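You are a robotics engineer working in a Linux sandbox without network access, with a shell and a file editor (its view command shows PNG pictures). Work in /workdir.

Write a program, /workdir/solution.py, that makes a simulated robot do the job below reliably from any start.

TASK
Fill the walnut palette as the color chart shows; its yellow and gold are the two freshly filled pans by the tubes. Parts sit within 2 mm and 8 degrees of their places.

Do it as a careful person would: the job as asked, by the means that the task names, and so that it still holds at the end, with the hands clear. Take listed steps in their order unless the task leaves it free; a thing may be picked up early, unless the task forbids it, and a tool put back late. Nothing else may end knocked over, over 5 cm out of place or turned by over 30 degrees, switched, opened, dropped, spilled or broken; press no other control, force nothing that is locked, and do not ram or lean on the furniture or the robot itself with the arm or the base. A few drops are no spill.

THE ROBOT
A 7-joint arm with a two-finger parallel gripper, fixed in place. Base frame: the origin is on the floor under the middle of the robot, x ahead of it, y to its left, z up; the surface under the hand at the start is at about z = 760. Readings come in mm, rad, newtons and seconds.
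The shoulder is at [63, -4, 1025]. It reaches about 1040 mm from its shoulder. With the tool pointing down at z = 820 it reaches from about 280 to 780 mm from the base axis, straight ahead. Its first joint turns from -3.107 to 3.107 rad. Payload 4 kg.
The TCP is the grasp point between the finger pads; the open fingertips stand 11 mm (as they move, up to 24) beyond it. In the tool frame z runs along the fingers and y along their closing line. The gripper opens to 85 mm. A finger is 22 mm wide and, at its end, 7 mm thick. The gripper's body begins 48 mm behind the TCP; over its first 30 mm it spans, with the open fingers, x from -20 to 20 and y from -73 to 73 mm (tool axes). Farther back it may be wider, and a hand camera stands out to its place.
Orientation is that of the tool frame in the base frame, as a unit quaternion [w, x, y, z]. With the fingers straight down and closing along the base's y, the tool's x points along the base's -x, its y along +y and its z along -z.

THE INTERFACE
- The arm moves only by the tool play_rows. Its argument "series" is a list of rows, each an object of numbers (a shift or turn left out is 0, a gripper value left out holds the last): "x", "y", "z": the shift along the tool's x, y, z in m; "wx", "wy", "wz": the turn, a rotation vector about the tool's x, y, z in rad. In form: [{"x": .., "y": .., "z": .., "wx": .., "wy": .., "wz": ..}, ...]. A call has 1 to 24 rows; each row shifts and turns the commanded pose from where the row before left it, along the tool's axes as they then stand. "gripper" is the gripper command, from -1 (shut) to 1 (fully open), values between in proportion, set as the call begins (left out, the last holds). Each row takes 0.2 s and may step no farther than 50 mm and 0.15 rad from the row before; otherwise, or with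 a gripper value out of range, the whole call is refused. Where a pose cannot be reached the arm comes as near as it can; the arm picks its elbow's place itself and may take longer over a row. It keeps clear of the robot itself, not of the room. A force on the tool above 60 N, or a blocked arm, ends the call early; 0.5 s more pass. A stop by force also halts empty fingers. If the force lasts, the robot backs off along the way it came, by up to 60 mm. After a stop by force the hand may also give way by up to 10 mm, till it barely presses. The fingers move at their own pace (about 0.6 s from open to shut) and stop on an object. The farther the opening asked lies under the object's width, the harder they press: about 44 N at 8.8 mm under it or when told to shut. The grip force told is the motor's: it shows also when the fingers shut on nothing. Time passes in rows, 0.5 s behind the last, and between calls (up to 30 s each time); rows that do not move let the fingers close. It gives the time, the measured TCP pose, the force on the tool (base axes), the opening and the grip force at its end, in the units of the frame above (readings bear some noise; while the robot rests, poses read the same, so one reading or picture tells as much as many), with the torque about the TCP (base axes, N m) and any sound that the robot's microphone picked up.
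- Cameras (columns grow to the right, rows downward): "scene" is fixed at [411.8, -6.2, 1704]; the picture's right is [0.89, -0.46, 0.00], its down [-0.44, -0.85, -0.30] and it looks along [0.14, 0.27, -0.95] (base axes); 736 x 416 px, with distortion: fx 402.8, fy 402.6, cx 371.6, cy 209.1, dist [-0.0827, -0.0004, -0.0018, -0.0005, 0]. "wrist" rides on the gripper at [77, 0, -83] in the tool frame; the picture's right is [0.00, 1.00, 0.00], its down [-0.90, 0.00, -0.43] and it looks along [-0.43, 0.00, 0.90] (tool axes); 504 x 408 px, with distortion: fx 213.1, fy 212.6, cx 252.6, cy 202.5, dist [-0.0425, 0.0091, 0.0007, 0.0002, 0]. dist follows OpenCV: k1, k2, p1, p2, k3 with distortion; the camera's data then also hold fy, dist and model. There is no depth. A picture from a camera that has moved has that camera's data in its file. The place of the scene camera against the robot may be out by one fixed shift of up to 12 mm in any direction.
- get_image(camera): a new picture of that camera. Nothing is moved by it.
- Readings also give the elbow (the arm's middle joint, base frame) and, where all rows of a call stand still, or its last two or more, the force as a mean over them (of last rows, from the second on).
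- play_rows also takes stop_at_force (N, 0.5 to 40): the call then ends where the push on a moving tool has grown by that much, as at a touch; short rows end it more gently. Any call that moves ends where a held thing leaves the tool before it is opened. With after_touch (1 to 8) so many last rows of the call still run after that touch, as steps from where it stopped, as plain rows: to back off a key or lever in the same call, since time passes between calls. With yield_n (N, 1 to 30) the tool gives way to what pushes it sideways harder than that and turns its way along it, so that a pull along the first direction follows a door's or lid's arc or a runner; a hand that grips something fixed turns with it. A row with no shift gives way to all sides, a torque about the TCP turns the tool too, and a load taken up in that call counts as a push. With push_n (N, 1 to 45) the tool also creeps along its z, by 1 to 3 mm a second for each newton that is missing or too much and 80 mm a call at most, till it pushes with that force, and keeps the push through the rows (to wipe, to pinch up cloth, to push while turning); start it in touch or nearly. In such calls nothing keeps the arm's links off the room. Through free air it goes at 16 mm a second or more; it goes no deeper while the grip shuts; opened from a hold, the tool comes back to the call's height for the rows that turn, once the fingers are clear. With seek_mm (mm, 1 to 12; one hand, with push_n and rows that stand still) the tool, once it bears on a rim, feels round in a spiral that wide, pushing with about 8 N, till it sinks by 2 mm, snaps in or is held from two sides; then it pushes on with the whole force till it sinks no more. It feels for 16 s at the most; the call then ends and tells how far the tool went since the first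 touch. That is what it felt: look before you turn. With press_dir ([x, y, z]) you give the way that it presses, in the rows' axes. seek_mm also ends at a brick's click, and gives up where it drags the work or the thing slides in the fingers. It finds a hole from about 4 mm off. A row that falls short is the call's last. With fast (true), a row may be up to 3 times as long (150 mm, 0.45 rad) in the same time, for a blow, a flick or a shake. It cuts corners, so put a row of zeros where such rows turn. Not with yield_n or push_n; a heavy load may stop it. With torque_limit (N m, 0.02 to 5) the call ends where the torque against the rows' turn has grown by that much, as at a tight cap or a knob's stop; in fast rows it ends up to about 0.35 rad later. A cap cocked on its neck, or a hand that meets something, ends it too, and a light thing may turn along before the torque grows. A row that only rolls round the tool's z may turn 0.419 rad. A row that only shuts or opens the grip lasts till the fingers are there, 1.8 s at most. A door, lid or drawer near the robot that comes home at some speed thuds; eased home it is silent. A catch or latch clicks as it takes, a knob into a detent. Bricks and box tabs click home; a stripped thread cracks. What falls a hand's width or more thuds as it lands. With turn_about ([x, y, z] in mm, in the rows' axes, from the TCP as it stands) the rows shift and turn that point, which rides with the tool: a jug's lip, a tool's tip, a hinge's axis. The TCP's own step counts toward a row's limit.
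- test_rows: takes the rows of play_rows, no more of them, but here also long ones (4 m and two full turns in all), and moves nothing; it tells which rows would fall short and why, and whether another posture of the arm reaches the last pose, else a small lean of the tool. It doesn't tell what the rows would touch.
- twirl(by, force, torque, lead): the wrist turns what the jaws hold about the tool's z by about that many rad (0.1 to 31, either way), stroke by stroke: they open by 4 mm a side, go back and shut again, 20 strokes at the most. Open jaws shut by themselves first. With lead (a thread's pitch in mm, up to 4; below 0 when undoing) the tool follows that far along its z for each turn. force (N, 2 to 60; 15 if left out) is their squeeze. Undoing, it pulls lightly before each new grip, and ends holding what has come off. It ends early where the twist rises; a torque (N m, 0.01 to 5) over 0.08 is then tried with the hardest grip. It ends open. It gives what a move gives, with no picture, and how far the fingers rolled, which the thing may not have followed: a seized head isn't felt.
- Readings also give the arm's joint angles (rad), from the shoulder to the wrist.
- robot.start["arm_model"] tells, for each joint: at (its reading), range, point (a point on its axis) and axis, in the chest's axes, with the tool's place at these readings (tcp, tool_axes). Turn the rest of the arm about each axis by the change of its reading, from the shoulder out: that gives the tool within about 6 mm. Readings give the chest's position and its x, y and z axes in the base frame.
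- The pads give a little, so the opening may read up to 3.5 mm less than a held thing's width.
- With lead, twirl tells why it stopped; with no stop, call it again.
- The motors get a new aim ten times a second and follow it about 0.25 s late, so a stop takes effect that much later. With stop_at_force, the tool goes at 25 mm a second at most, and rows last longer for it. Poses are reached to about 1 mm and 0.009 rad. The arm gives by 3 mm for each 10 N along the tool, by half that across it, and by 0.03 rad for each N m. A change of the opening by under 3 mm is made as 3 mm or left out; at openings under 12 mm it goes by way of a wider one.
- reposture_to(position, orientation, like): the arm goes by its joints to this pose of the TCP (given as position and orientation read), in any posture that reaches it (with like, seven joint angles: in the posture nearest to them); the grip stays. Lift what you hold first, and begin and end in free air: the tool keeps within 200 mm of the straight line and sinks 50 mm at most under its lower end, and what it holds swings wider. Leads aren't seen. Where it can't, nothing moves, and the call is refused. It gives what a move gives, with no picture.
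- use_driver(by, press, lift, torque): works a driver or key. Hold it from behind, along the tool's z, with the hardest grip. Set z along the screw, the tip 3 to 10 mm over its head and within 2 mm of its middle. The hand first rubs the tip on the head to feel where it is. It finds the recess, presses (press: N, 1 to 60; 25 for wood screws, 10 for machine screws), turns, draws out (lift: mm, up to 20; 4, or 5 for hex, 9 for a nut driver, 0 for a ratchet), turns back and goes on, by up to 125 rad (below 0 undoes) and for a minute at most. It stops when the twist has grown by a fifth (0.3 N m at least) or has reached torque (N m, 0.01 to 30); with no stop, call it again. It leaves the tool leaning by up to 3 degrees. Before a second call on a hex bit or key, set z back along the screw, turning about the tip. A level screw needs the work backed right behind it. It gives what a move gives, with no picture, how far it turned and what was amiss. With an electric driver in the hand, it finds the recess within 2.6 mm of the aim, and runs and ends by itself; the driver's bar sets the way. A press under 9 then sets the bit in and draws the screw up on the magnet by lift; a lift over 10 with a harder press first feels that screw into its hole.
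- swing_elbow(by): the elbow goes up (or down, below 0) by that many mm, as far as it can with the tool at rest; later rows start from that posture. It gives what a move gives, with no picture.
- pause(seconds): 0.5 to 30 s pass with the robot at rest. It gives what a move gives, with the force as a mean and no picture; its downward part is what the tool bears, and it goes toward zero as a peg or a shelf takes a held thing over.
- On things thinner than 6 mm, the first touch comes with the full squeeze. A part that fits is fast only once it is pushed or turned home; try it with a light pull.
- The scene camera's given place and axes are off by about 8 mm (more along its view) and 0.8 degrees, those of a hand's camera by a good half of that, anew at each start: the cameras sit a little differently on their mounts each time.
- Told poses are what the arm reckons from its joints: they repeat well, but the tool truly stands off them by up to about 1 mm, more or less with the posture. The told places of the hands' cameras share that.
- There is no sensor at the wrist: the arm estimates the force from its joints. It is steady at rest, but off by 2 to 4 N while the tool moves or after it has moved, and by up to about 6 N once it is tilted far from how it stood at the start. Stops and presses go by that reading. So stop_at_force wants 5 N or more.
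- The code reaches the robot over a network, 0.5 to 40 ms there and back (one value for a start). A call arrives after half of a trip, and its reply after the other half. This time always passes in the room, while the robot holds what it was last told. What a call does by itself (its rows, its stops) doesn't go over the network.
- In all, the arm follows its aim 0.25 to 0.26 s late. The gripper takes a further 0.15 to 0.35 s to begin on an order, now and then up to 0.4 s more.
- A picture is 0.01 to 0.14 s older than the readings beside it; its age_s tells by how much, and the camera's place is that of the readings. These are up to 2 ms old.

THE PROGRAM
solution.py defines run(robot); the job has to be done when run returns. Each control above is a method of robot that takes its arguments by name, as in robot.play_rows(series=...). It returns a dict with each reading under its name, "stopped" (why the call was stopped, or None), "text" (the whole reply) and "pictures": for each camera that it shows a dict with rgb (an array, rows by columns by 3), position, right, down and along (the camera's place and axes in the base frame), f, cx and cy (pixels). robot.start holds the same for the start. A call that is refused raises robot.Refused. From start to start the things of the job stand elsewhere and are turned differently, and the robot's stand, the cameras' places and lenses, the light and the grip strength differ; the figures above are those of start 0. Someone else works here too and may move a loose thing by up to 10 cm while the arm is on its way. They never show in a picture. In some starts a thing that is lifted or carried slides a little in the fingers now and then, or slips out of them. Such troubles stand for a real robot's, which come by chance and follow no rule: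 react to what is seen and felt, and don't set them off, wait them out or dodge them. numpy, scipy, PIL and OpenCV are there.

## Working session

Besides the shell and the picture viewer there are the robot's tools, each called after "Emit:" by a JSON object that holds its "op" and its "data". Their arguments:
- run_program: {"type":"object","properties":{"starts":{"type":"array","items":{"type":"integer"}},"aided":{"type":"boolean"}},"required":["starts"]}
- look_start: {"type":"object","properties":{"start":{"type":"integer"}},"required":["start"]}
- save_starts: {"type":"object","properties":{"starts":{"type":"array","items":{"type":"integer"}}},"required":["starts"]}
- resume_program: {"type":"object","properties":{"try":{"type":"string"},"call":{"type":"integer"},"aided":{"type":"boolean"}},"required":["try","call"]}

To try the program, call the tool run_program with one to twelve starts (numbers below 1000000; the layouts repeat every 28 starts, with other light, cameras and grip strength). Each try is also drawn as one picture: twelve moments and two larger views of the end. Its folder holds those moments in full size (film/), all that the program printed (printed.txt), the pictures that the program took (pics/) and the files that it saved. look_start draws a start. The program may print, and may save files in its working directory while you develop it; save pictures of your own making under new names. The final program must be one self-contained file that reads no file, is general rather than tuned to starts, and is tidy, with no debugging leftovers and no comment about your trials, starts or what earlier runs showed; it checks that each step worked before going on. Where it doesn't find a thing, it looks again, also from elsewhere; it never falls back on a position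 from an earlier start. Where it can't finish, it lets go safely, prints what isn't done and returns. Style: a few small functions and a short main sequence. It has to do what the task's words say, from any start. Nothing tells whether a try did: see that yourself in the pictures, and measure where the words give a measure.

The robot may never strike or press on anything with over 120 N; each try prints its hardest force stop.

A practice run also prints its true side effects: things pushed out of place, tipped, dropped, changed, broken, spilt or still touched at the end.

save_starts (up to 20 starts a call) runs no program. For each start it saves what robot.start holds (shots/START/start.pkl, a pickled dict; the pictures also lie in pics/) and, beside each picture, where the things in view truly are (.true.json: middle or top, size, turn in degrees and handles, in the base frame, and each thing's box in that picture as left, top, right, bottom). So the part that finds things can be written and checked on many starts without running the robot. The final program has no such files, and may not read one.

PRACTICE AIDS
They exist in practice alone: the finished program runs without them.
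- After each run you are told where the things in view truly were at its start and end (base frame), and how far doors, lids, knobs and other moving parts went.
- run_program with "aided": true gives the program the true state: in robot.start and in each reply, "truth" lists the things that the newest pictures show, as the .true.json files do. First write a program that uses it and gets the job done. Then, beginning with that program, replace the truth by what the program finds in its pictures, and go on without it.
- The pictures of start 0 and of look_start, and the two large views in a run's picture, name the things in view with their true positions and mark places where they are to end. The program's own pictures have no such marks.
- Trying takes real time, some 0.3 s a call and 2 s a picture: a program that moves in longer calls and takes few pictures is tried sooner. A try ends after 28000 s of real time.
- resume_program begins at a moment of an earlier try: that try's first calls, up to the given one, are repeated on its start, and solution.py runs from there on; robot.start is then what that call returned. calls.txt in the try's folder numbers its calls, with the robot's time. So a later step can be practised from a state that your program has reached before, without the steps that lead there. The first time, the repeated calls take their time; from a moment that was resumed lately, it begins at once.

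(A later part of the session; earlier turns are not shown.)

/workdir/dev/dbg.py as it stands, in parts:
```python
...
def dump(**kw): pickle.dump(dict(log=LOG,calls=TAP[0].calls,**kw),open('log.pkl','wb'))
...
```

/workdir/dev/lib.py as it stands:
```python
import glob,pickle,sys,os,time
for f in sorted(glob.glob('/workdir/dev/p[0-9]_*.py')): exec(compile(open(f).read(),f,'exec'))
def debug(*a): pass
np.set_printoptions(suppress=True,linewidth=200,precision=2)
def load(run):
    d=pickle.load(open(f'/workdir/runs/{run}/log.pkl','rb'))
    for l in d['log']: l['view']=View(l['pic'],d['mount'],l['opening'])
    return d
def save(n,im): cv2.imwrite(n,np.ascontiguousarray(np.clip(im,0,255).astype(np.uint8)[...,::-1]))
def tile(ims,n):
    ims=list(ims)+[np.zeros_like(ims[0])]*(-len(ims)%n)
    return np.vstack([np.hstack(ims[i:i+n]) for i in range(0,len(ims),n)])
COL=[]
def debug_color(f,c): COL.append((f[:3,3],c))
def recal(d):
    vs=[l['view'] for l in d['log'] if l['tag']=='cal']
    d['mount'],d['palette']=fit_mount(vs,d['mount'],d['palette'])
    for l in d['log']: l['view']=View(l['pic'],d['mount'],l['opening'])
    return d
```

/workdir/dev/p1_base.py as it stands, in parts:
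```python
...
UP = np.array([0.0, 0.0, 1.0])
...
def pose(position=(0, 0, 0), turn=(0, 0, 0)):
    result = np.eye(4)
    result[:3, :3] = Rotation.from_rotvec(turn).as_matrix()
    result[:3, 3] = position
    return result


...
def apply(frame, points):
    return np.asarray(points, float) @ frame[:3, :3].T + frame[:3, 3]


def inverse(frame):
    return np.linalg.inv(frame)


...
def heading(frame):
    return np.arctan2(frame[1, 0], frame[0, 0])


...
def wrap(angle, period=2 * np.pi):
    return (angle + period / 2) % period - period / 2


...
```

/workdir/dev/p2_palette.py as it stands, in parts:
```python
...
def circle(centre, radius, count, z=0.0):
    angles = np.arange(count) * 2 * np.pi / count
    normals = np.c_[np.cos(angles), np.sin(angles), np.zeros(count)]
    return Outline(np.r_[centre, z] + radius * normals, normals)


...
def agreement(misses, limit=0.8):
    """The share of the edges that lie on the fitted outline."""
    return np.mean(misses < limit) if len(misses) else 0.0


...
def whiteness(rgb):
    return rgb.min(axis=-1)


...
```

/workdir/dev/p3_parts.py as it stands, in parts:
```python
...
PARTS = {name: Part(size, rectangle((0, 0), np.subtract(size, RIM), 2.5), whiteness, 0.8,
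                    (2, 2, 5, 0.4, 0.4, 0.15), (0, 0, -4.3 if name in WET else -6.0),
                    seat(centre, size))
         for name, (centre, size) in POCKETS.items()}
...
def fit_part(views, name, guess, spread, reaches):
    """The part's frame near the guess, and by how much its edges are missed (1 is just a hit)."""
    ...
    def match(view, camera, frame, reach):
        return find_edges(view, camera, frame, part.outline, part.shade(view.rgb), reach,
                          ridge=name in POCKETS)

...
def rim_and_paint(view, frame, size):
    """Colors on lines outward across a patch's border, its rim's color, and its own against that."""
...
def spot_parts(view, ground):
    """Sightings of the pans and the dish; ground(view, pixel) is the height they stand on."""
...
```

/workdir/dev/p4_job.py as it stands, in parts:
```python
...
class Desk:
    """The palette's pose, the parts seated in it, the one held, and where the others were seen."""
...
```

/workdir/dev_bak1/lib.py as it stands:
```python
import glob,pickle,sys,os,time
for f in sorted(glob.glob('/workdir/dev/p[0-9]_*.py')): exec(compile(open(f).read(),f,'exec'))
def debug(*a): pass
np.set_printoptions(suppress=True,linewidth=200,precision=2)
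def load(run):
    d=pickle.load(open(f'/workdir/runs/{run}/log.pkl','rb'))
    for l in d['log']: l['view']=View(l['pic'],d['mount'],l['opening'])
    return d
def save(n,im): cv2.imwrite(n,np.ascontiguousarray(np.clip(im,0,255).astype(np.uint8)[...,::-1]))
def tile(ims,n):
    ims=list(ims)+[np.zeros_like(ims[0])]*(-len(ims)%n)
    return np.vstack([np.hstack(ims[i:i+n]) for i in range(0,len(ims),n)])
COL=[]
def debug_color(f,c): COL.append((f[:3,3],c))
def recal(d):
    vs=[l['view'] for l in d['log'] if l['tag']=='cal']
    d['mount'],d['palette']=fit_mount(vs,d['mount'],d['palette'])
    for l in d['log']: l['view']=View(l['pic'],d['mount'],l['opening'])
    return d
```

```bash
cat > /tmp/e1.py <<'E'
exec(open('/workdir/dev/lib.py').read())
import re
cv2.setNumThreads(0)
from multiprocessing import Pool
def tkey(n): return 'yellow' if 'aryl' in n else 'gold' if 'quin' in n else n.split()[0]
def job(run):
    try: d=load(run)
    except Exception as e: return []
    out=[];pal=None
    for line in open(f'/workdir/runs/{run}/debug.txt'):
        m=re.match(r'\[(\d+) p(\d+)\] follow \[\s*(\S+)\s+(\S+?)\s*\] (\S+)',line)
        if m: pal=pose((float(m[3]),float(m[4]),d['palette'][2,3]),np.radians(float(m[5]))*UP)
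        m=re.match(r'\[(\d+) p(\d+)\] seated (\w+)',line)
        if m and pal is not None:
            l=d['log'][int(m[2])];name=m[3]
            tr=[t for t in l['truth'] or [] if tkey(t['name'])==name]
            s=pal@PARTS[name].seat
            true=(apply(inverse(s),tr[0]['centre'])+(0,0,PARTS[name].size[2]/2),tr[0].get('tilt',0)) if tr else None
            res=[]
            for zs in (0.7,1e-3):
                f,mi=fit_part([l['view']],name,s,(2,2,zs,1e-4,1e-4,0.05),(3,1.5,1.5*PARTS[name].sharp))
                res.append(((inverse(s)@f)[:3,3],agreement(mi,1),np.degrees(wrap(heading(inverse(s)@f),np.pi)),len(mi)))
            out.append((run,int(m[2]),name,true,res,l['view'].camera[2,3]-pal[2,3]))
    return out
if __name__=='__main__':
    runs=[r.split('/')[-2] for r in sorted(glob.glob('/workdir/runs/01[4-9]*/log.pkl')+glob.glob('/workdir/runs/022*/log.pkl'))]
    with Pool(2) as p: R=sum(p.map(job,runs),[])
    pickle.dump(R,open('/tmp/e1.pkl','wb'))
    print(len(R))
E
cd /tmp; OMP_NUM_THREADS=1 python3 e1.py
cat > /tmp/e2.py <<'E'
import pickle,numpy as np
np.set_printoptions(suppress=True,linewidth=200,precision=1)
R=pickle.load(open('/tmp/e1.pkl','rb'))
good=[r for r in R if r[3] is None or (abs(r[3][0][2])<1 and r[3][1]<4 and abs(r[3][0][:2]).max()<3.5)]
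bad=[r for r in R if not any(r is g for g in good)]
print(len(good),len(bad))
for k in (0,1):
    X=np.array([np.r_[abs(r[4][k][0]),r[4][k][1]] for r in good])
    print(np.percentile(X,[1,50,90,99,100],axis=0).round(2))
print('good but flagged, z fixed')
for r in good:
    o,a,t,n=r[4][1]
    if abs(o[:2]).max()>1.7 or a<0.85: print(r[0],r[1],r[2],r[3],r[4][0][:2],o,round(a,2),n,round(r[5]))
print('bad')
for r in bad: print(r[0],r[1],r[2],r[3],r[4][0][0],round(r[4][0][1],2),r[4][1][0],round(r[4][1][1],2),round(r[4][1][2]),round(r[5]))
E
python3 e2.py
```

```text
1607
1537 70
[[0.  0.  0.  0. ]
 [0.4 0.4 0.9 1. ]
 [1.  0.9 2.6 1. ]
 [1.9 1.5 3.5 1. ]
 [2.3 3.2 4.  1. ]]
[[0.  0.  0.  0. ]
 [0.3 0.3 0.  1. ]
 [0.7 0.8 0.  1. ]
 [1.1 1.1 0.  1. ]
 [2.  1.4 0.  1. ]]
good but flagged, z fixed
014_start0 136 rose (array([ 0.8,  1.1, -0.4]), 0) (array([ 0., -0.,  0.]), 0.0) [ 0. -0.  0.] 0.0 0 130
014_start0 136 scarlet (array([-0.5,  0.4, -0.4]), 0) (array([0., 0., 0.]), 0.0) [0. 0. 0.] 0.0 0 130
014_start0 136 gold (array([ 0.2,  0.4, -0.4]), 0) (array([0., 0., 0.]), 0.0) [0. 0. 0.] 0.0 0 130
014_start0 136 yellow (array([-0.4,  0.4, -0.4]), 0) (array([0., 0., 0.]), 0.0) [0. 0. 0.] 0.0 0 130
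014_start0 136 lemon (array([ 0.3,  0.3, -0.4]), 0) (array([-0.,  0.,  0.]), 0.0) [-0.  0.  0.] 0.0 0 130
014_start0 136 orange (array([-0.5,  0.3, -0.4]), 0) (array([-0.,  0.,  0.]), 0.0) [-0.  0.  0.] 0.0 0 130
014_start0 185 rose (array([ 1. ,  0.7, -0.4]), 0) (array([-0.,  0.,  0.]), 0.0) [-0.  0.  0.] 0.0 0 130
014_start0 185 scarlet (array([-0.3, -0. , -0.4]), 0) (array([-0.,  0.,  0.]), 0.0) [-0.  0.  0.] 0.0 0 130
014_start0 185 gold (array([ 0.5, -0. , -0.4]), 0) (array([-0.,  0.,  0.]), 0.0) [-0.  0.  0.] 0.0 0 130
014_start0 185 yellow (array([-0.2,  0. , -0.4]), 0) (array([-0.,  0.,  0.]), 0.0) [-0.  0.  0.] 0.0 0 130
014_start0 185 lemon (array([ 0.5, -0.1, -0.4]), 0) (array([-0.,  0.,  0.]), 0.0) [-0.  0.  0.] 0.0 0 130
014_start0 185 orange (array([-0.3, -0.1, -0.4]), 0) (array([-0.,  0.,  0.]), 0.0) [-0.  0.  0.] 0.0 0 130
014_start13 140 scarlet (array([ 0.7,  0.5, -0.4]), 0) (array([0., 0., 0.]), 0.0) [0. 0. 0.] 0.0 0 142
014_start13 140 gold (array([ 0.8, -0.4, -0.4]), 0) (array([0., 0., 0.]), 0.0) [0. 0. 0.] 0.0 0 142
014_start13 140 yellow (array([ 0.2, -0.6, -0.4]), 0) (array([0., 0., 0.]), 0.0) [0. 0. 0.] 0.0 0 142
014_start13 140 lemon (array([ 0.5,  0. , -0.4]), 0) (array([-0.,  0.,  0.]), 0.0) [-0.  0.  0.] 0.0 0 142
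014_start13 140 orange (array([ 0.4, -0.5, -0.4]), 0) (array([-0.,  0.,  0.]), 0.0) [-0.  0.  0.] 0.0 0 142
014_start17 111 rose (array([ 0.4,  0.1, -0.4]), 0) (array([0., 0., 0.]), 0.0) [0. 0. 0.] 0.0 0 135
014_start17 111 scarlet (array([ 0.5,  0.8, -0.4]), 0) (array([0., 0., 0.]), 0.0) [0. 0. 0.] 0.0 0 135
014_start17 111 yellow (array([-0.7,  0.6, -0.4]), 0) (array([0., 0., 0.]), 0.0) [0. 0. 0.] 0.0 0 135
014_start17 111 gold (array([-0.1,  0.7, -0.4]), 0) (array([0., 0., 0.]), 0.0) [0. 0. 0.] 0.0 0 135
014_start17 111 lemon (array([ 0.8, -0.2, -0.4]), 0) (array([0., 0., 0.]), 0.0) [0. 0. 0.] 0.0 0 135
014_start17 111 orange (array([ 0. , -0.1, -0.4]), 0) (array([0., 0., 0.]), 0.0) [0. 0. 0.] 0.0 0 135
014_start17 129 scarlet (array([ 0.6, -0.2, -0.4]), 0) (array([0., 0., 0.]), 0.0) [0. 0. 0.] 0.0 0 136
014_start17 129 yellow (array([-0.7, -0.3, -0.4]), 0) (array([0., 0., 0.]), 0.0) [0. 0. 0.] 0.0 0 136
014_start17 129 gold (array([-0. , -0.2, -0.4]), 0) (array([0., 0., 0.]), 0.0) [0. 0. 0.] 0.0 0 136
014_start17 129 lemon (array([ 0.9, -1.1, -0.4]), 0) (array([0., 0., 0.]), 0.0) [0. 0. 0.] 0.0 0 136
014_start17 129 orange (array([ 0.1, -1. , -0.4]), 0) (array([0., 0., 0.]), 0.0) [0. 0. 0.] 0.0 0 136
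014_start17 129 rose (array([ 0.5, -0.8, -0.4]), 0) (array([0., 0., 0.]), 0.0) [0. 0. 0.] 0.0 0 136
014_start19 125 scarlet (array([-0.7,  0.6, -0.6]), 0) (array([0., 0., 0.]), 0.0) [0. 0. 0.] 0.0 0 138
014_start19 125 gold (array([-0.7,  0.6, -0.6]), 0) (array([0., 0., 0.]), 0.0) [0. 0. 0.] 0.0 0 138
014_start19 125 yellow (array([-0.7,  0.7, -0.6]), 0) (array([0., 0., 0.]), 0.0) [0. 0. 0.] 0.0 0 138
014_start19 125 lemon (array([-0.8,  0.9, -0.6]), 0) (array([ 0., -0.,  0.]), 0.0) [ 0. -0.  0.] 0.0 0 138
014_start19 125 orange (array([-0.8, -0.2, -0.6]), 0) (array([0., 0., 0.]), 0.0) [0. 0. 0.] 0.0 0 138
014_start20 113 rose (array([-1.1,  1.6, -0.5]), 0) (array([-0., -0.,  0.]), 0.0) [-0. -0.  0.] 0.0 0 129
014_start20 113 scarlet (array([-1. ,  0.9, -0.5]), 0) (array([-0., -0.,  0.]), 0.0) [-0. -0.  0.] 0.0 0 129
014_start20 113 yellow (array([-1.5,  0.2, -0.5]), 0) (array([0., 0., 0.]), 0.0) [0. 0. 0.] 0.0 0 129
014_start20 113 gold (array([-1.6,  0.9, -0.5]), 0) (array([0., 0., 0.]), 0.0) [0. 0. 0.] 0.0 0 129
014_start20 113 lemon (array([-0.8,  0.1, -0.5]), 0) (array([0., 0., 0.]), 0.0) [0. 0. 0.] 0.0 0 129
014_start20 113 orange (array([-1.6,  0.1, -0.5]), 0) (array([0., 0., 0.]), 0.0) [0. 0. 0.] 0.0 0 129
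014_start21 115 scarlet (array([-1. , -0.3, -0.6]), 0) (array([0., 0., 0.]), 0.0) [0. 0. 0.] 0.0 0 136
014_start21 115 yellow (array([-0.8, -0.2, -0.6]), 0) (array([0., 0., 0.]), 0.0) [0. 0. 0.] 0.0 0 136
014_start21 115 gold (array([-0.2,  1.2, -0.6]), 0) (array([0., 0., 0.]), 0.0) [0. 0. 0.] 0.0 0 136
014_start21 115 lemon (array([-0.9,  0.4, -0.6]), 0) (array([-0.,  0.,  0.]), 0.0) [-0.  0.  0.] 0.0 0 136
014_start21 115 orange (array([-0.3,  0.4, -0.6]), 0) (array([-0.,  0.,  0.]), 0.0) [-0.  0.  0.] 0.0 0 136
014_start21 147 scarlet (array([-0.2, -0.8, -0.6]), 0) (array([0., 0., 0.]), 0.0) [0. 0. 0.] 0.0 0 136
014_start21 147 yellow (array([ 0. , -0.7, -0.6]), 0) (array([-0.,  0.,  0.]), 0.0) [-0.  0.  0.] 0.0 0 136
014_start21 147 gold (array([ 0.6,  0.6, -0.6]), 0) (array([0., 0., 0.]), 0.0) [0. 0. 0.] 0.0 0 136
014_start21 147 lemon (array([-0. , -0.1, -0.6]), 0) (array([ 0., -0.,  0.]), 0.0) [ 0. -0.  0.] 0.0 0 136
014_start21 147 orange (array([ 0.6, -0.2, -0.6]), 0) (array([ 0., -0.,  0.]), 0.0) [ 0. -0.  0.] 0.0 0 136
014_start24 113 rose (array([-0.6,  0.3, -0.4]), 0) (array([-0.,  0.,  0.]), 0.0) [-0.  0.  0.] 0.0 0 125
014_start24 113 scarlet (array([-0.6, -0.4, -0.4]), 0) (array([-0.,  0.,  0.]), 0.0) [-0.  0.  0.] 0.0 0 125
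014_start24 113 yellow (array([-1.1,  0.4, -0.4]), 0) (array([-0.,  0.,  0.]), 0.0) [-0.  0.  0.] 0.0 0 125
014_start24 113 gold (array([-0.5,  0.4, -0.4]), 0) (array([0., 0., 0.]), 0.0) [0. 0. 0.] 0.0 0 125
014_start24 113 lemon (array([-1.2, -0.4, -0.4]), 0) (array([0., 0., 0.]), 0.0) [0. 0. 0.] 0.0 0 125
014_start24 113 orange (array([-0.6, -0.4, -0.4]), 0) (array([0., 0., 0.]), 0.0) [0. 0. 0.] 0.0 0 125
014_start24 113 crimson (array([-0.6,  0.2, -0.4]), 0) (array([0., 0., 0.]), 0.0) [0. 0. 0.] 0.0 0 125
014_start24 149 rose (array([-0.9,  0.4, -0.4]), 0) (array([-0.,  0.,  0.]), 0.0) [-0.  0.  0.] 0.0 0 126
014_start24 149 slate (array([ 0.2,  0.3, -0.4]), 0) (array([ 2. , -0.1,  3.4]), np.float64(1.0)) [0.5 0.5 0. ] 0.79 24 126
014_start24 149 scarlet (array([-0.8, -0.3, -0.4]), 0) (array([-0.,  0.,  0.]), 0.0) [-0.  0.  0.] 0.0 0 126
014_start24 149 yellow (array([-1.3,  0.4, -0.4]), 0) (array([-0.,  0.,  0.]), 0.0) [-0.  0.  0.] 0.0 0 126
014_start24 149 gold (array([-0.7,  0.4, -0.4]), 0) (array([-0.,  0.,  0.]), 0.0) [-0.  0.  0.] 0.0 0 126
014_start24 149 lemon (array([-1.4, -0.4, -0.4]), 0) (array([-0.,  0.,  0.]), 0.0) [-0.  0.  0.] 0.0 0 126
014_start24 149 orange (array([-0.8, -0.4, -0.4]), 0) (array([-0.,  0.,  0.]), 0.0) [-0.  0.  0.] 0.0 0 126
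014_start24 149 crimson (array([-0.8,  0.3, -0.4]), 0) (array([-0.,  0.,  0.]), 0.0) [-0.  0.  0.] 0.0 0 126
014_start25 152 rose (array([-0.3, -0.9, -0.2]), 0) (array([-0.,  0.,  0.]), 0.0) [-0.  0.  0.] 0.0 0 130
014_start25 152 scarlet (array([ 0.5, -0.9, -0.2]), 0) (array([0., 0., 0.]), 0.0) [0. 0. 0.] 0.0 0 130
014_start25 152 gold None (array([0., 0., 0.]), 0.0) [0. 0. 0.] 0.0 0 130
014_start25 152 yellow None (array([-0.,  0.,  0.]), 0.0) [-0.  0.  0.] 0.0 0 130
014_start25 152 lemon (array([ 0.6, -0.2, -0.2]), 0) (array([ 0., -0.,  0.]), 0.0) [ 0. -0.  0.] 0.0 0 130
014_start25 152 orange (array([ 0.5, -0.9, -0.2]), 0) (array([ 0., -0.,  0.]), 0.0) [ 0. -0.  0.] 0.0 0 130
014_start25 152 crimson (array([ 0.4, -0.3, -0.2]), 0) (array([0., 0., 0.]), 0.0) [0. 0. 0.] 0.0 0 130
014_start25 186 rose (array([-0.2, -0.8, -0.2]), 0) (array([0., 0., 0.]), 0.0) [0. 0. 0.] 0.0 0 129
014_start25 186 scarlet (array([ 0.6, -0.7, -0.2]), 0) (array([ 0., -0.,  0.]), 0.0) [ 0. -0.  0.] 0.0 0 129
014_start25 186 gold None (array([ 0., -0.,  0.]), 0.0) [ 0. -0.  0.] 0.0 0 129
014_start25 186 yellow None (array([ 0., -0.,  0.]), 0.0) [ 0. -0.  0.] 0.0 0 129
014_start25 186 lemon (array([ 0.7, -0.1, -0.2]), 0) (array([-0.,  0.,  0.]), 0.0) [-0.  0.  0.] 0.0 0 129
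014_start25 186 orange (array([ 0.6, -0.8, -0.2]), 0) (array([-0.,  0.,  0.]), 0.0) [-0.  0.  0.] 0.0 0 129
014_start25 186 crimson (array([ 0.6, -0.1, -0.2]), 0) (array([ 0., -0.,  0.]), 0.0) [ 0. -0.  0.] 0.0 0 129
014_start26 122 rose (array([ 0.2, -0.8, -0.2]), 0) (array([0., 0., 0.]), 0.0) [0. 0. 0.] 0.0 0 134
014_start26 122 slate (array([-0.1, -0.8, -0.2]), 0) (array([ 1.2, -0.3,  3.4]), np.float64(1.0)) [-0.5  0.2  0. ] 0.83 24 134
014_start26 122 scarlet (array([-0.4, -0.8, -0.2]), 0) (array([0., 0., 0.]), 0.0) [0. 0. 0.] 0.0 0 134
014_start26 122 gold (array([-0.4, -0.2, -0.2]), 0) (array([0., 0., 0.]), 0.0) [0. 0. 0.] 0.0 0 134
014_start26 122 yellow (array([-0.3, -0.9, -0.2]), 0) (array([0., 0., 0.]), 0.0) [0. 0. 0.] 0.0 0 134
014_start26 122 lemon None (array([0., 0., 0.]), 0.0) [0. 0. 0.] 0.0 0 134
014_start26 122 orange (array([-0.3, -1. , -0.2]), 0) (array([0., 0., 0.]), 0.0) [0. 0. 0.] 0.0 0 134
014_start26 122 crimson (array([ 0.3, -1. , -0.2]), 0) (array([0., 0., 0.]), 0.0) [0. 0. 0.] 0.0 0 134
014_start26 122 brush None (array([-1.8, -0.2,  0.1]), np.float64(1.0)) [-1.9 -0.2  0. ] 1.0 24 134
014_start26 138 rose (array([ 0.3, -0.8, -0.2]), 0) (array([0., 0., 0.]), 0.0) [0. 0. 0.] 0.0 0 134
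014_start26 138 scarlet (array([-0.3, -0.8, -0.2]), 0) (array([0., 0., 0.]), 0.0) [0. 0. 0.] 0.0 0 134
014_start26 138 gold (array([-0.2, -0.2, -0.2]), 0) (array([0., 0., 0.]), 0.0) [0. 0. 0.] 0.0 0 134
014_start26 138 lemon None (array([0., 0., 0.]), 0.0) [0. 0. 0.] 0.0 0 134
014_start26 138 orange (array([-0.2, -1. , -0.2]), 0) (array([-0.,  0.,  0.]), 0.0) [-0.  0.  0.] 0.0 0 134
014_start26 138 crimson (array([ 0.4, -1. , -0.2]), 0) (array([0., 0., 0.]), 0.0) [0. 0. 0.] 0.0 0 134
014_start26 138 brush None (array([-1.9, -0.4,  0.1]), np.float64(1.0)) [-2.  -0.4  0. ] 1.0 24 134
014_start26 138 yellow (array([-0.1, -0.9, -0.2]), 0) (array([0., 0., 0.]), 0.0) [0. 0. 0.] 0.0 0 134
014_start29 131 scarlet (array([ 0.9,  0.4, -0.4]), 0) (array([0., 0., 0.]), 0.0) [0. 0. 0.] 0.0 0 135
014_start29 131 yellow (array([ 0.3, -0.3, -0.4]), 0) (array([0., 0., 0.]), 0.0) [0. 0. 0.] 0.0 0 135
014_start29 131 gold (array([ 1. , -0.3, -0.4]), 0) (array([ 0., -0.,  0.]), 0.0) [ 0. -0.  0.] 0.0 0 135
014_start29 131 lemon (array([ 0.3,  0.3, -0.4]), 0) (array([-0.,  0.,  0.]), 0.0) [-0.  0.  0.] 0.0 0 135
014_start29 131 orange (array([ 0.2, -0.4, -0.4]), 0) (array([-0.,  0.,  0.]), 0.0) [-0.  0.  0.] 0.0 0 135
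017_start31 144 buff None (array([0., 0., 0.]), 0.0) [0. 0. 0.] 0.0 0 132
017_start31 151 buff None (array([0., 0., 0.]), 0.0) [0. 0. 0.] 0.0 0 131
017_start31 166 buff None (array([-0.,  0.,  0.]), 0.0) [-0.  0.  0.] 0.0 0 131
017_start33 118 dish None (array([0.3, 1.3, 2.9]), np.float64(1.0)) [0.5 0.7 0. ] 0.78 40 142
bad
017_start35 24 rose (array([ 1.2,  0.6, -1.1]), 0) [0.3 0.7 0.4] 1.0 [-0.   0.7  0. ] 1.0 1 127
017_start35 28 slate (array([ 0.9,  0.4, -1.1]), 0) [-0.2  0.4  1.1] 1.0 [0.5 0.4 0. ] 1.0 1 127
017_start35 39 scarlet (array([-0.1,  0.6, -1.1]), 0) [-0.   0.1  1. ] 1.0 [-0.7  0.2  0. ] 1.0 1 127
017_start35 43 cobalt (array([ 0.8,  0.6, -1.1]), 0) [0.2 0.5 0.3] 1.0 [0.5 0.5 0. ] 1.0 1 127
017_start35 50 olive (array([ 1.1,  0.4, -1.1]), 0) [-0.5  0.2  0.7] 1.0 [-0.   0.2  0. ] 1.0 0 126
017_start35 57 violet (array([ 0.8,  0.3, -1.1]), 0) [1.1 0.5 1.6] 1.0 [0.  0.5 0. ] 1.0 1 127
017_start35 61 yellow (array([ 0.7, -0. , -1.1]), 0) [ 1.8 -0.3  2.1] 1.0 [ 0.4 -0.3  0. ] 1.0 1 126
017_start35 65 gold (array([ 77.2,  50.5, -14.1]), 87) [ 0.8  1.  -0.1] 0.71 [ 0.9  1.  -0. ] 0.71 11 126
017_start35 87 gold (array([ 0.7,  0.7, -1.1]), 0) [ 0.2 -0.   0.2] 1.0 [ 0. -0.  0.] 1.0 1 126
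017_start35 91 lemon (array([ 0.8,  0.1, -1.1]), 0) [-0.  0.  1.] 1.0 [-0.7  0.   0. ] 1.0 1 127
017_start35 95 orange (array([ 0.8,  1.1, -1.1]), 0) [0.2 0.3 0.6] 1.0 [-0.2  0.3  0. ] 1.0 1 126
017_start35 99 crimson (array([ 0.7,  0.1, -1.1]), 0) [0.2 0.1 0.1] 1.0 [0.1 0.1 0. ] 1.0 0 127
017_start35 106 prussian (array([ 0.9,  0.1, -1.1]), 0) [-0.5  0.   0. ] 1.0 [-0.5  0.   0. ] 1.0 0 126
017_start35 110 turquoise (array([ 0.7,  0.9, -1.1]), 0) [0.1 0.  0.2] 1.0 [-0.  0.  0.] 1.0 1 126
017_start35 114 emerald (array([ 1.9,  0.8, -1.1]), 0) [0.9 0.1 0.3] 1.0 [1.1 0.1 0. ] 1.0 0 127
017_start35 118 chestnut (array([ 0.8,  0.5, -1.1]), 0) [0.4 0.4 0.1] 1.0 [0.5 0.4 0. ] 1.0 0 127
017_start35 122 black (array([ 0.8,  0.7, -1.1]), 0) [ 0.  -0.3  0.2] 1.0 [ 0.1 -0.3  0. ] 1.0 0 127
017_start35 132 scarlet (array([-0.2,  0.9, -1.1]), 0) [-1.1  0.6  1.9] 1.0 [-0.3  0.4  0. ] 1.0 0 132
017_start35 132 yellow (array([-0.2,  1.1,  2.9]), 159) [-0.9  2.3 13.3] 0.79 [1. 1. 0.] 0.17 2 132
017_start35 132 gold (array([-0.2,  0. , -1.1]), 0) [-0.5  0.4  2.3] 1.0 [0.2 0.1 0. ] 1.0 0 132
017_start35 132 lemon (array([-0.4,  0.3, -1.1]), 0) [-0.6  0.1  0.4] 1.0 [-0.6 -0.   0. ] 1.0 0 132
017_start35 132 orange (array([-0.4,  0.2, -1.1]), 0) [-0.5  0.3  0.4] 1.0 [-0.5  0.2  0. ] 1.0 1 132
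017_start35 132 crimson (array([-0.4,  0.1, -1.1]), 0) [-0.1  0.1  0.5] 1.0 [ 0.1 -0.1  0. ] 1.0 0 132
017_start35 133 rose (array([ 1.7,  1.1, -1.1]), 0) [0.4 0.8 2.4] 1.0 [0.5 0.6 0. ] 1.0 0 131
017_start35 133 cobalt (array([ 0.7,  0.8, -1.1]), 0) [-0.5  0.7  1.7] 1.0 [0.2 0.5 0. ] 1.0 1 131
017_start35 133 violet (array([ 0.7,  1. , -1.1]), 0) [0.  0.8 1.4] 1.0 [0.3 0.6 0. ] 1.0 0 131
017_start35 133 yellow (array([0.7, 1.5, 2.9]), 159) [4.2 2.3 9.2] 0.79 [0.1 1.8 0. ] 0.29 -4 131
017_start35 133 prussian (array([ 0.4,  0.3, -1.1]), 0) [-0.3 -0.1 -0.2] 1.0 [-0.3 -0.1 -0. ] 1.0 0 131
017_start35 133 turquoise (array([ 0.4,  0.2, -1.1]), 0) [ 0.3 -0.  -0.1] 1.0 [ 0.3  0.  -0. ] 1.0 1 131
017_start35 133 emerald (array([ 1.4,  0. , -1.1]), 0) [ 0.7 -0.1 -0.2] 1.0 [ 0.6  0.  -0. ] 1.0 0 131
017_start35 134 rose (array([ 1.8,  1.1, -1.1]), 0) [1.2 0.7 2.2] 1.0 [0.2 0.4 0. ] 1.0 1 131
017_start35 134 slate (array([ 0.8,  0.6, -1.1]), 0) [-0.4  0.6  2.3] 1.0 [0.2 0.3 0. ] 1.0 1 131
017_start35 134 olive (array([ 0.8,  0.7, -1.1]), 0) [-0.6  0.7  2.8] 1.0 [-0.4  0.4  0. ] 1.0 1 131
017_start35 134 chestnut (array([ 0.6,  0.9, -1.1]), 0) [0.2 0.4 0.4] 1.0 [0.2 0.3 0. ] 1.0 0 131
017_start35 134 black (array([ 0.6, -0.2, -1.1]), 0) [-0.4 -0.5 -0. ] 1.0 [-0.4 -0.5 -0. ] 1.0 0 131
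017_start35 135 olive (array([ 1.3,  1.2, -1.1]), 0) [0.5 0.8 2.5] 1.0 [-0.6  0.5  0. ] 1.0 1 131
017_start35 163 scarlet (array([ 0.2,  0.5, -1.1]), 0) [-1.3  0.7  1.9] 1.0 [-0.5  0.6  0. ] 1.0 0 131
017_start35 163 gold (array([-105.1,  -40.5,  -12.1]), 0) [-4.2  2.9  4.9] 1.0 [-3.1  2.5  0. ] 0.58 1 131
017_start35 163 lemon (array([-0.1,  1. , -1.1]), 0) [-1.   0.6  1.1] 1.0 [-0.9  0.1  0. ] 1.0 0 131
017_start35 163 orange (array([-0.1,  0.8, -1.1]), 0) [-0.8  0.4  0.4] 1.0 [-0.7  0.2  0. ] 1.0 1 131
017_start35 163 crimson (array([-0.1,  0.7, -1.1]), 0) [-0.2 -0.   0. ] 1.0 [-0.2  0.   0. ] 1.0 0 131
017_start35 164 rose (array([ 0.7,  1.6, -1.1]), 0) [0.2 0.9 2.3] 1.0 [0.4 0.6 0. ] 1.0 0 131
017_start35 164 cobalt (array([ 0.7,  1.2, -1.1]), 0) [-0.5  0.7  1.4] 1.0 [0.1 0.6 0. ] 1.0 1 131
017_start35 164 violet (array([ 0.7,  1.4, -1.1]), 0) [-0.2  0.9  1.7] 1.0 [0.2 0.7 0. ] 1.0 1 131
017_start35 164 gold (array([-104.6,  -40.1,  -12.1]), 0) [ 3.8  2.7 13.1] 1.0 [0.1 1.7 0. ] 0.08 0 131
017_start35 164 prussian (array([ 0.4,  0.8, -1.1]), 0) [-0.5 -0.   0.1] 1.0 [-0.5 -0.1  0. ] 1.0 0 131
017_start35 164 turquoise (array([ 0.4,  0.6, -1.1]), 0) [ 0.1 -0.1 -0.1] 1.0 [ 0.1 -0.   0. ] 1.0 0 131
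017_start35 164 emerald (array([ 1.4,  0.4, -1.1]), 0) [ 0.5 -0.  -0.1] 1.0 [ 0.5  0.  -0. ] 1.0 0 131
017_start35 165 slate (array([ 0.9,  0.8, -1.1]), 0) [-0.4  0.8  2.3] 1.0 [0.1 0.6 0. ] 1.0 1 131
017_start35 165 chestnut (array([ 0.6,  1.2, -1.1]), 0) [0.1 0.6 0.2] 1.0 [0.1 0.5 0. ] 1.0 0 131
017_start35 165 black (array([ 0.6,  0. , -1.1]), 0) [-0.4 -0.2 -0. ] 1.0 [-0.5 -0.1 -0. ] 1.0 0 131
017_start35 165 olive (array([ 0.9,  1. , -1.1]), 0) [-0.6  0.8  2.5] 1.0 [-0.4  0.5  0. ] 1.0 1 131
017_start35 224 yellow (array([ 0.4,  1.7, -1.1]), 0) [0.4 0.9 0.8] 1.0 [-0.1  0.9  0. ] 1.0 0 127
017_start35 226 scarlet (array([ 0.1,  1.5, -1.1]), 0) [-0.2  1.1  1.5] 1.0 [0.4 0.9 0. ] 1.0 0 132
017_start35 226 lemon (array([-1.2,  1.1, -1.1]), 0) [-0.9  0.6  0.8] 1.0 [-0.9  0.2  0. ] 1.0 0 132
017_start35 226 orange (array([-0.2,  0.9, -1.1]), 0) [-0.8  0.5  0.3] 1.0 [-0.7  0.4  0. ] 1.0 1 132
017_start35 226 crimson (array([-0.2,  0.7, -1.1]), 0) [-0.2  0.1  0.1] 1.0 [-0.2  0.   0. ] 1.0 0 132
017_start35 226 yellow (array([ 0.1,  1.8, -1.1]), 0) [-0.3  1.2  1.8] 1.0 [-0.2  0.9  0. ] 1.0 0 132
017_start35 227 rose (array([ 0.6,  1.7, -1.1]), 0) [0.1 1.  2.1] 1.0 [0.2 0.8 0. ] 1.0 0 131
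017_start35 227 cobalt (array([ 0.6,  1.3, -1.1]), 0) [-0.5  1.   1.4] 1.0 [0.  0.8 0. ] 1.0 1 131
017_start35 227 violet (array([ 0.6,  1.5, -1.1]), 0) [-0.3  1.   1.7] 1.0 [0.1 0.8 0. ] 1.0 1 131
017_start35 227 prussian (array([ 0.3,  0.9, -1.1]), 0) [-0.5  0.2  0.3] 1.0 [-0.5  0.1  0. ] 1.0 0 131
017_start35 227 turquoise (array([ 0.3,  0.7, -1.1]), 0) [0.1 0.1 0.1] 1.0 [0.1 0.1 0. ] 1.0 1 131
017_start35 227 emerald (array([ 0.3,  0.5, -1.1]), 0) [0.3 0.3 0.2] 1.0 [0.4 0.2 0. ] 1.0 0 131
017_start35 228 slate (array([ 1. ,  0.8, -1.1]), 0) [-0.6  1.   2.4] 1.0 [-0.   0.8  0. ] 1.0 1 131
017_start35 228 chestnut (array([ 0.7,  1.2, -1.1]), 0) [-0.2  1.2  1. ] 1.0 [-0.1  0.7  0. ] 1.0 0 131
017_start35 228 black (array([ 0.7,  0.1, -1.1]), 0) [-0.7  0.1  0.3] 1.0 [-0.6  0.   0. ] 1.0 0 131
017_start35 228 olive (array([ 0. ,  1. , -1.1]), 0) [-0.8  0.9  2.6] 1.0 [-0.6  0.7  0. ] 1.0 1 131
017_start35 229 slate (array([ 1.1,  1.3, -1.1]), 0) [0.5 1.3 2.9] 1.0 [-0.3  1.   0. ] 1.0 1 132
017_start35 229 olive (array([ 0.1,  1.4, -1.1]), 0) [-0.   0.9  1.9] 1.0 [-0.9  0.7  0. ] 1.0 1 132
```

```bash
cd /workdir/runs; grep -n -E "slate|TROUBLE" 017_start31/debug.txt | head -20 | cut -c1-170; grep -n -E "brush" 017_start37/debug.txt | head -24 | cut -c1-170
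```

```text
106:[264 p58] sight slate ('slate', (3.2), array([ 18., -16.]))
107:[266 p59] measure slate [594.6 404.4 770.2] 2.7 1.0 48
108:[266 p59] grip slate 0.0 [ 7.  0. -6.] False 88 0
110:[271 p59] TROUBLE slate the fingers met something on their way down
112:[279 p61] sight slate ('slate', (4.4), array([1., 1.]))
113:[281 p62] measure slate [594.4 404.4 769.8] 3.0 1.0 48
114:[281 p62] grip slate 0.0 [ 4.  0. -6.] False 107 0
116:[286 p62] TROUBLE slate the fingers met something on their way down
118:[294 p64] sight slate ('slate', (3.7), array([1., 1.]))
119:[296 p65] measure slate [594.8 404.5 770.4] 1.1 1.0 48
120:[296 p65] grip slate 0.0 [ 4.  0. -6.] False 105 0
122:[301 p65] TROUBLE slate the fingers met something on their way down
124:[309 p67] sight slate ('slate', (3.4), array([1., 1.]))
125:[311 p68] measure slate [595.  405.  770.9] 1.5 1.0 48
126:[311 p68] grip slate 0.0 [ 4.  0. -6.] False 117 0
128:[316 p68] TROUBLE slate the fingers met something on their way down
130:[324 p70] sight slate ('slate', (3.5), array([1., 1.]))
131:[326 p71] measure slate [595.2 404.9 771.7] 0.5 1.0 48
132:[326 p71] grip slate 0.0 [ 4. -0. -6.] False 88 0
134:[331 p71] TROUBLE slate the fingers met something on their way down
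6:[20 p6] brush 0.75531137 [160. 476. 777.] -44.98566218444249
7:[22 p7] brush 0.9706257 [283. 246. 777.] -44.98566218444249
8:[24 p8] brush 0.8801607 [425.  45. 777.] -53.9856621844425
9:[26 p9] brush 0.8641206 [505.  38. 777.] -134.9856621844425
10:[28 p10] brush 0.69453204 [358. 417. 777.] 153.01433781555752
11:[30 p11] brush 0.7170671 [156. 469. 777.] -32.98566218444248
12:[38 p15] brush 0.99180645 [428.  46. 777.] -53.9856621844425
203:[483 p101] sight brush ('brush', np.float32(1.0), array([0., 0.]))
204:[485 p102] measure brush [417.4  55.1 773.4] 7.4 0.56 64
205:[485 p102] TROUBLE brush its outline is not clear
207:[493 p104] sight brush ('brush', np.float32(1.0), array([0., 0.]))
208:[495 p105] measure brush [283.2 246.5 777.4] 3.7 1.0 60
209:[495 p105] grip brush 3.1 [12. -0. -7.] False 15 0
213:[510 p107] sight brush ('brush', 0.0, array([0., 0.]))
214:[512 p108] measure brush [220.2 463.  769. ] 10.0 1.0 64
215:[512 p108] grip brush 3.1 [12.  0. -7.] False 13 0
217:[517 p108] TROUBLE brush the fingers met something on their way down
219:[525 p110] sight brush ('brush', 0.0, array([0., 0.]))
220:[527 p111] measure brush [217.5 460.  767.3] 3.5 0.94 64
221:[527 p111] grip brush 3.1 [12.  0. -7.] False 13 0
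223:[532 p111] TROUBLE brush the fingers met something on their way down
225:[540 p113] sight brush ('brush', 0.0, array([0., 0.]))
226:[542 p114] measure brush [216.1 458.7 766. ] 1.0 0.94 64
227:[542 p114] grip brush 3.1 [12. -0. -7.] True 1 0
```

```bash
cd /workdir/runs; grep -n -E "slate|TROUBLE" 017_start31/debug.txt | sed -n '21,60p' | cut -c1-150; cat 017_start31/printed.txt | tail -3; cd /tmp; python3 - <<'E'
exec(open('/workdir/dev/lib.py').read())
d=load('017_start31')
a=[cv2.resize(d['log'][i]['view'].rgb,None,fx=1.6,fy=1.6,interpolation=cv2.INTER_CUBIC) for i in (58,59)]
save('/tmp/a.png',tile(a,2))
E
```

```text
136:[339 p73] sight slate ('slate', (4.0), array([0., 1.]))
137:[341 p74] measure slate [595.  404.9 771.5] 0.2 1.0 48
138:[341 p74] grip slate 0.0 [ 4.  0. -6.] False 90 0
140:[346 p74] TROUBLE slate the fingers met something on their way down
142:[354 p76] sight slate None
151:[378 p88] sight slate ('slate', (2.7), array([ 0., -2.]))
152:[380 p89] measure slate [213.3 331.5 774.2] 33.4 1.0 48
153:[380 p89] grip slate 4.7 [ 0.  0. -6.] False 13 1
157:[395 p91] sight slate ('slate', (0.9), array([2., 2.]))
158:[397 p92] measure slate [259.6 427.5 776.5] 2.8 1.0 48
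159:[397 p92] grip slate 0.0 [ 0.  0. -6.] True 2 0
162:[405 p93] drift slate -0.38 0.6 5 true [[-1.0, 1.1, -0.5, 0]]
163:[409 p93] insert slate [-0.4  0.3 -0.5] 1.3 [-1.  1.  1.]
165:[414 p94] seated slate [-0.   0.3  0.7] 1.0 24
290:[663 p144] seated slate [-0.2  0.6  2.5] 1.0 24
319:[677 p151] seated slate [-0.4  0.8  2.9] 1.0 24
326:[679 p152] seated slate [0.7 1.3 2.9] 1.0 24
334:[695 p159] sight slate ('slate', (1.2), array([1., 0.]))
335:[697 p160] measure slate [479.6 334.5 788. ] 3.5 1.0 48
360:[710 p166] seated slate [-0.5  0.8  3.2] 1.0 24
367:[712 p167] seated slate [0.7 1.1 2.2] 1.0 24
slate: the fingers met something on their way down
slate: the fingers met something on their way down
Not done: yellow, rose
```

View /tmp/a.png

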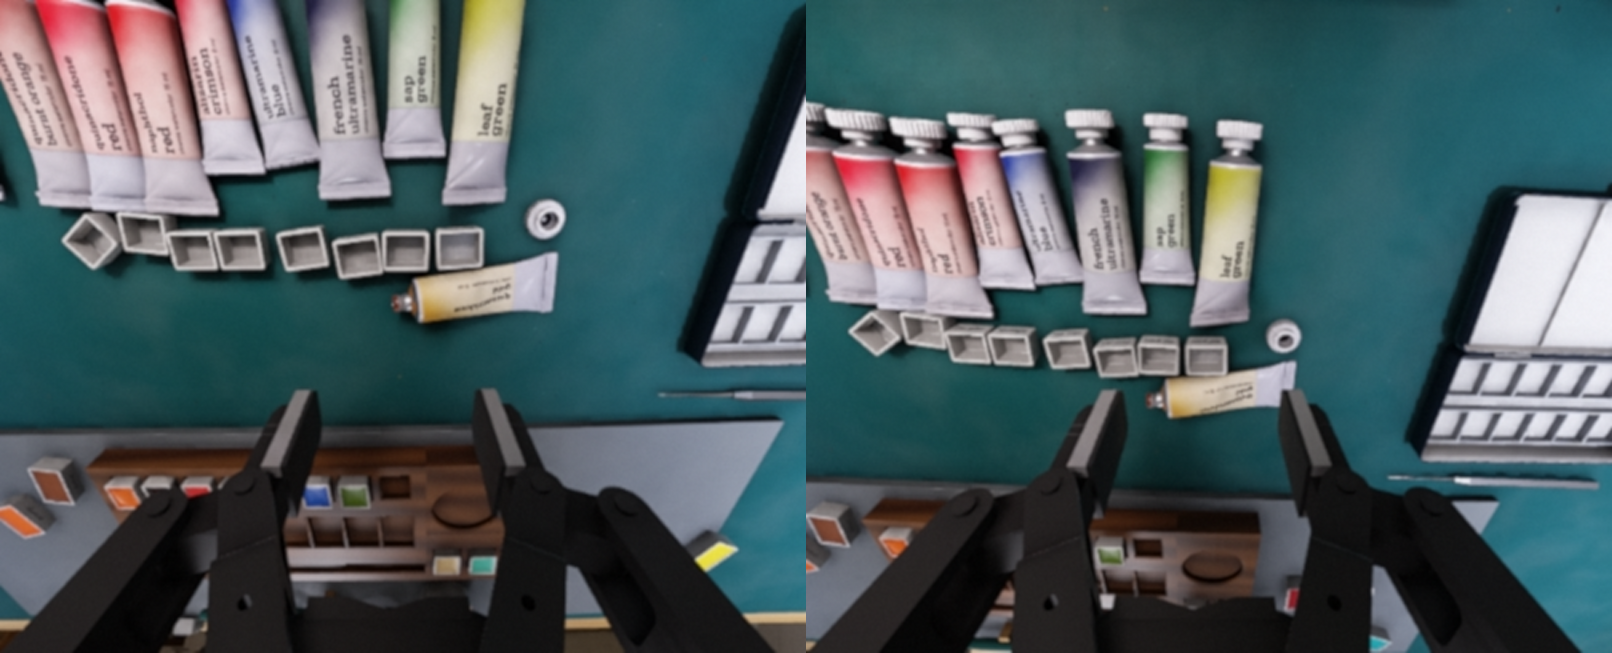

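```bash
cat > /tmp/e3.py <<'E'
exec(open('/workdir/dev/lib.py').read())
cv2.setNumThreads(0)
from multiprocessing import Pool
def tkey(n): return 'yellow' if 'aryl' in n else 'gold' if 'quin' in n else n.split()[0]
_pd=paint_doubts; REC=[]
def paint_doubts(view,frame,size):
    r=_pd(view,frame,size)
    if r:
        colors, rim, paint = rim_and_paint(view, frame, size)
        color = np.median(paint[whiteness(paint) <= np.median(whiteness(paint))], axis=0)
        REC.append((frame[:3,3],size,color,np.median(abs(paint - color).mean(axis=2)),rim))
    return r
def job(run):
    d=load(run); desk=Desk(None,d['palette']); out=[]
    i0=next(i for i,l in enumerate(d['log']) if i>=6 and l['opening']>80 and d['log'][i-1]['n']<l['n']-4)
    idx=list(range(i0,i0+9))
    for line in open(f'/workdir/runs/{run}/debug.txt'):
        if ' sight slate' in line or ' sight gold' in line or ' sight yellow' in line: idx.append(int(line.split()[1][1:-1]))
    for i in idx:
        l=d['log'][i]; REC.clear(); spot_parts(l['view'],desk.ground)
        T={tkey(t['name']):np.array(t['centre']) for t in l['truth'] or [] if 'pan' in t['name']}
        for p,size,c,un,rim in REC:
            uv=apply(inverse(d['palette']),p)
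            lab=min(T,key=lambda k:np.linalg.norm(T[k][:2]-p[:2]),default=None)
            if lab is None or np.linalg.norm(T[lab][:2]-p[:2])>16: lab='?' if uv[1]<140 else 'EMPTY'
            out.append((run,i,lab,uv,size,c,un,rim))
    return out
if __name__=='__main__':
    runs=[r.split('/')[-2] for r in sorted(glob.glob('/workdir/runs/01[47]*/log.pkl'))]
    with Pool(2) as p: R=sum(p.map(job,runs),[])
    pickle.dump(R,open('/tmp/e3.pkl','wb'))
E
cd /tmp; OMP_NUM_THREADS=1 python3 e3.py; python3 - <<'E'
import pickle,numpy as np,cv2
R=pickle.load(open('/tmp/e3.pkl','rb'))
im=np.full((700,1000,3),255,np.uint8)
for lab,col in (('EMPTY',(0,0,0)),('slate',(255,0,0)),('gold',(0,0,255))):
    X=np.array([r[5] for r in R if r[2]==lab]); print(lab,len(X))
    for c in X: cv2.circle(im,(int(c.mean()*1000),int(350-(c[2]-c[0])*1500)),2,col,-1)
for k in range(11): cv2.putText(im,f'{k/10}',(k*100,690),0,.4,(0,0,0))
for k in range(-2,3): cv2.line(im,(0,350-k*150),(1000,350-k*150),(200,200,200)); cv2.putText(im,f'{k/10}',(0,350-k*150),0,.4,(0,0,0))
cv2.imwrite('/tmp/a.png',im)
E
```

```text
EMPTY 551
slate 86
gold 120
```

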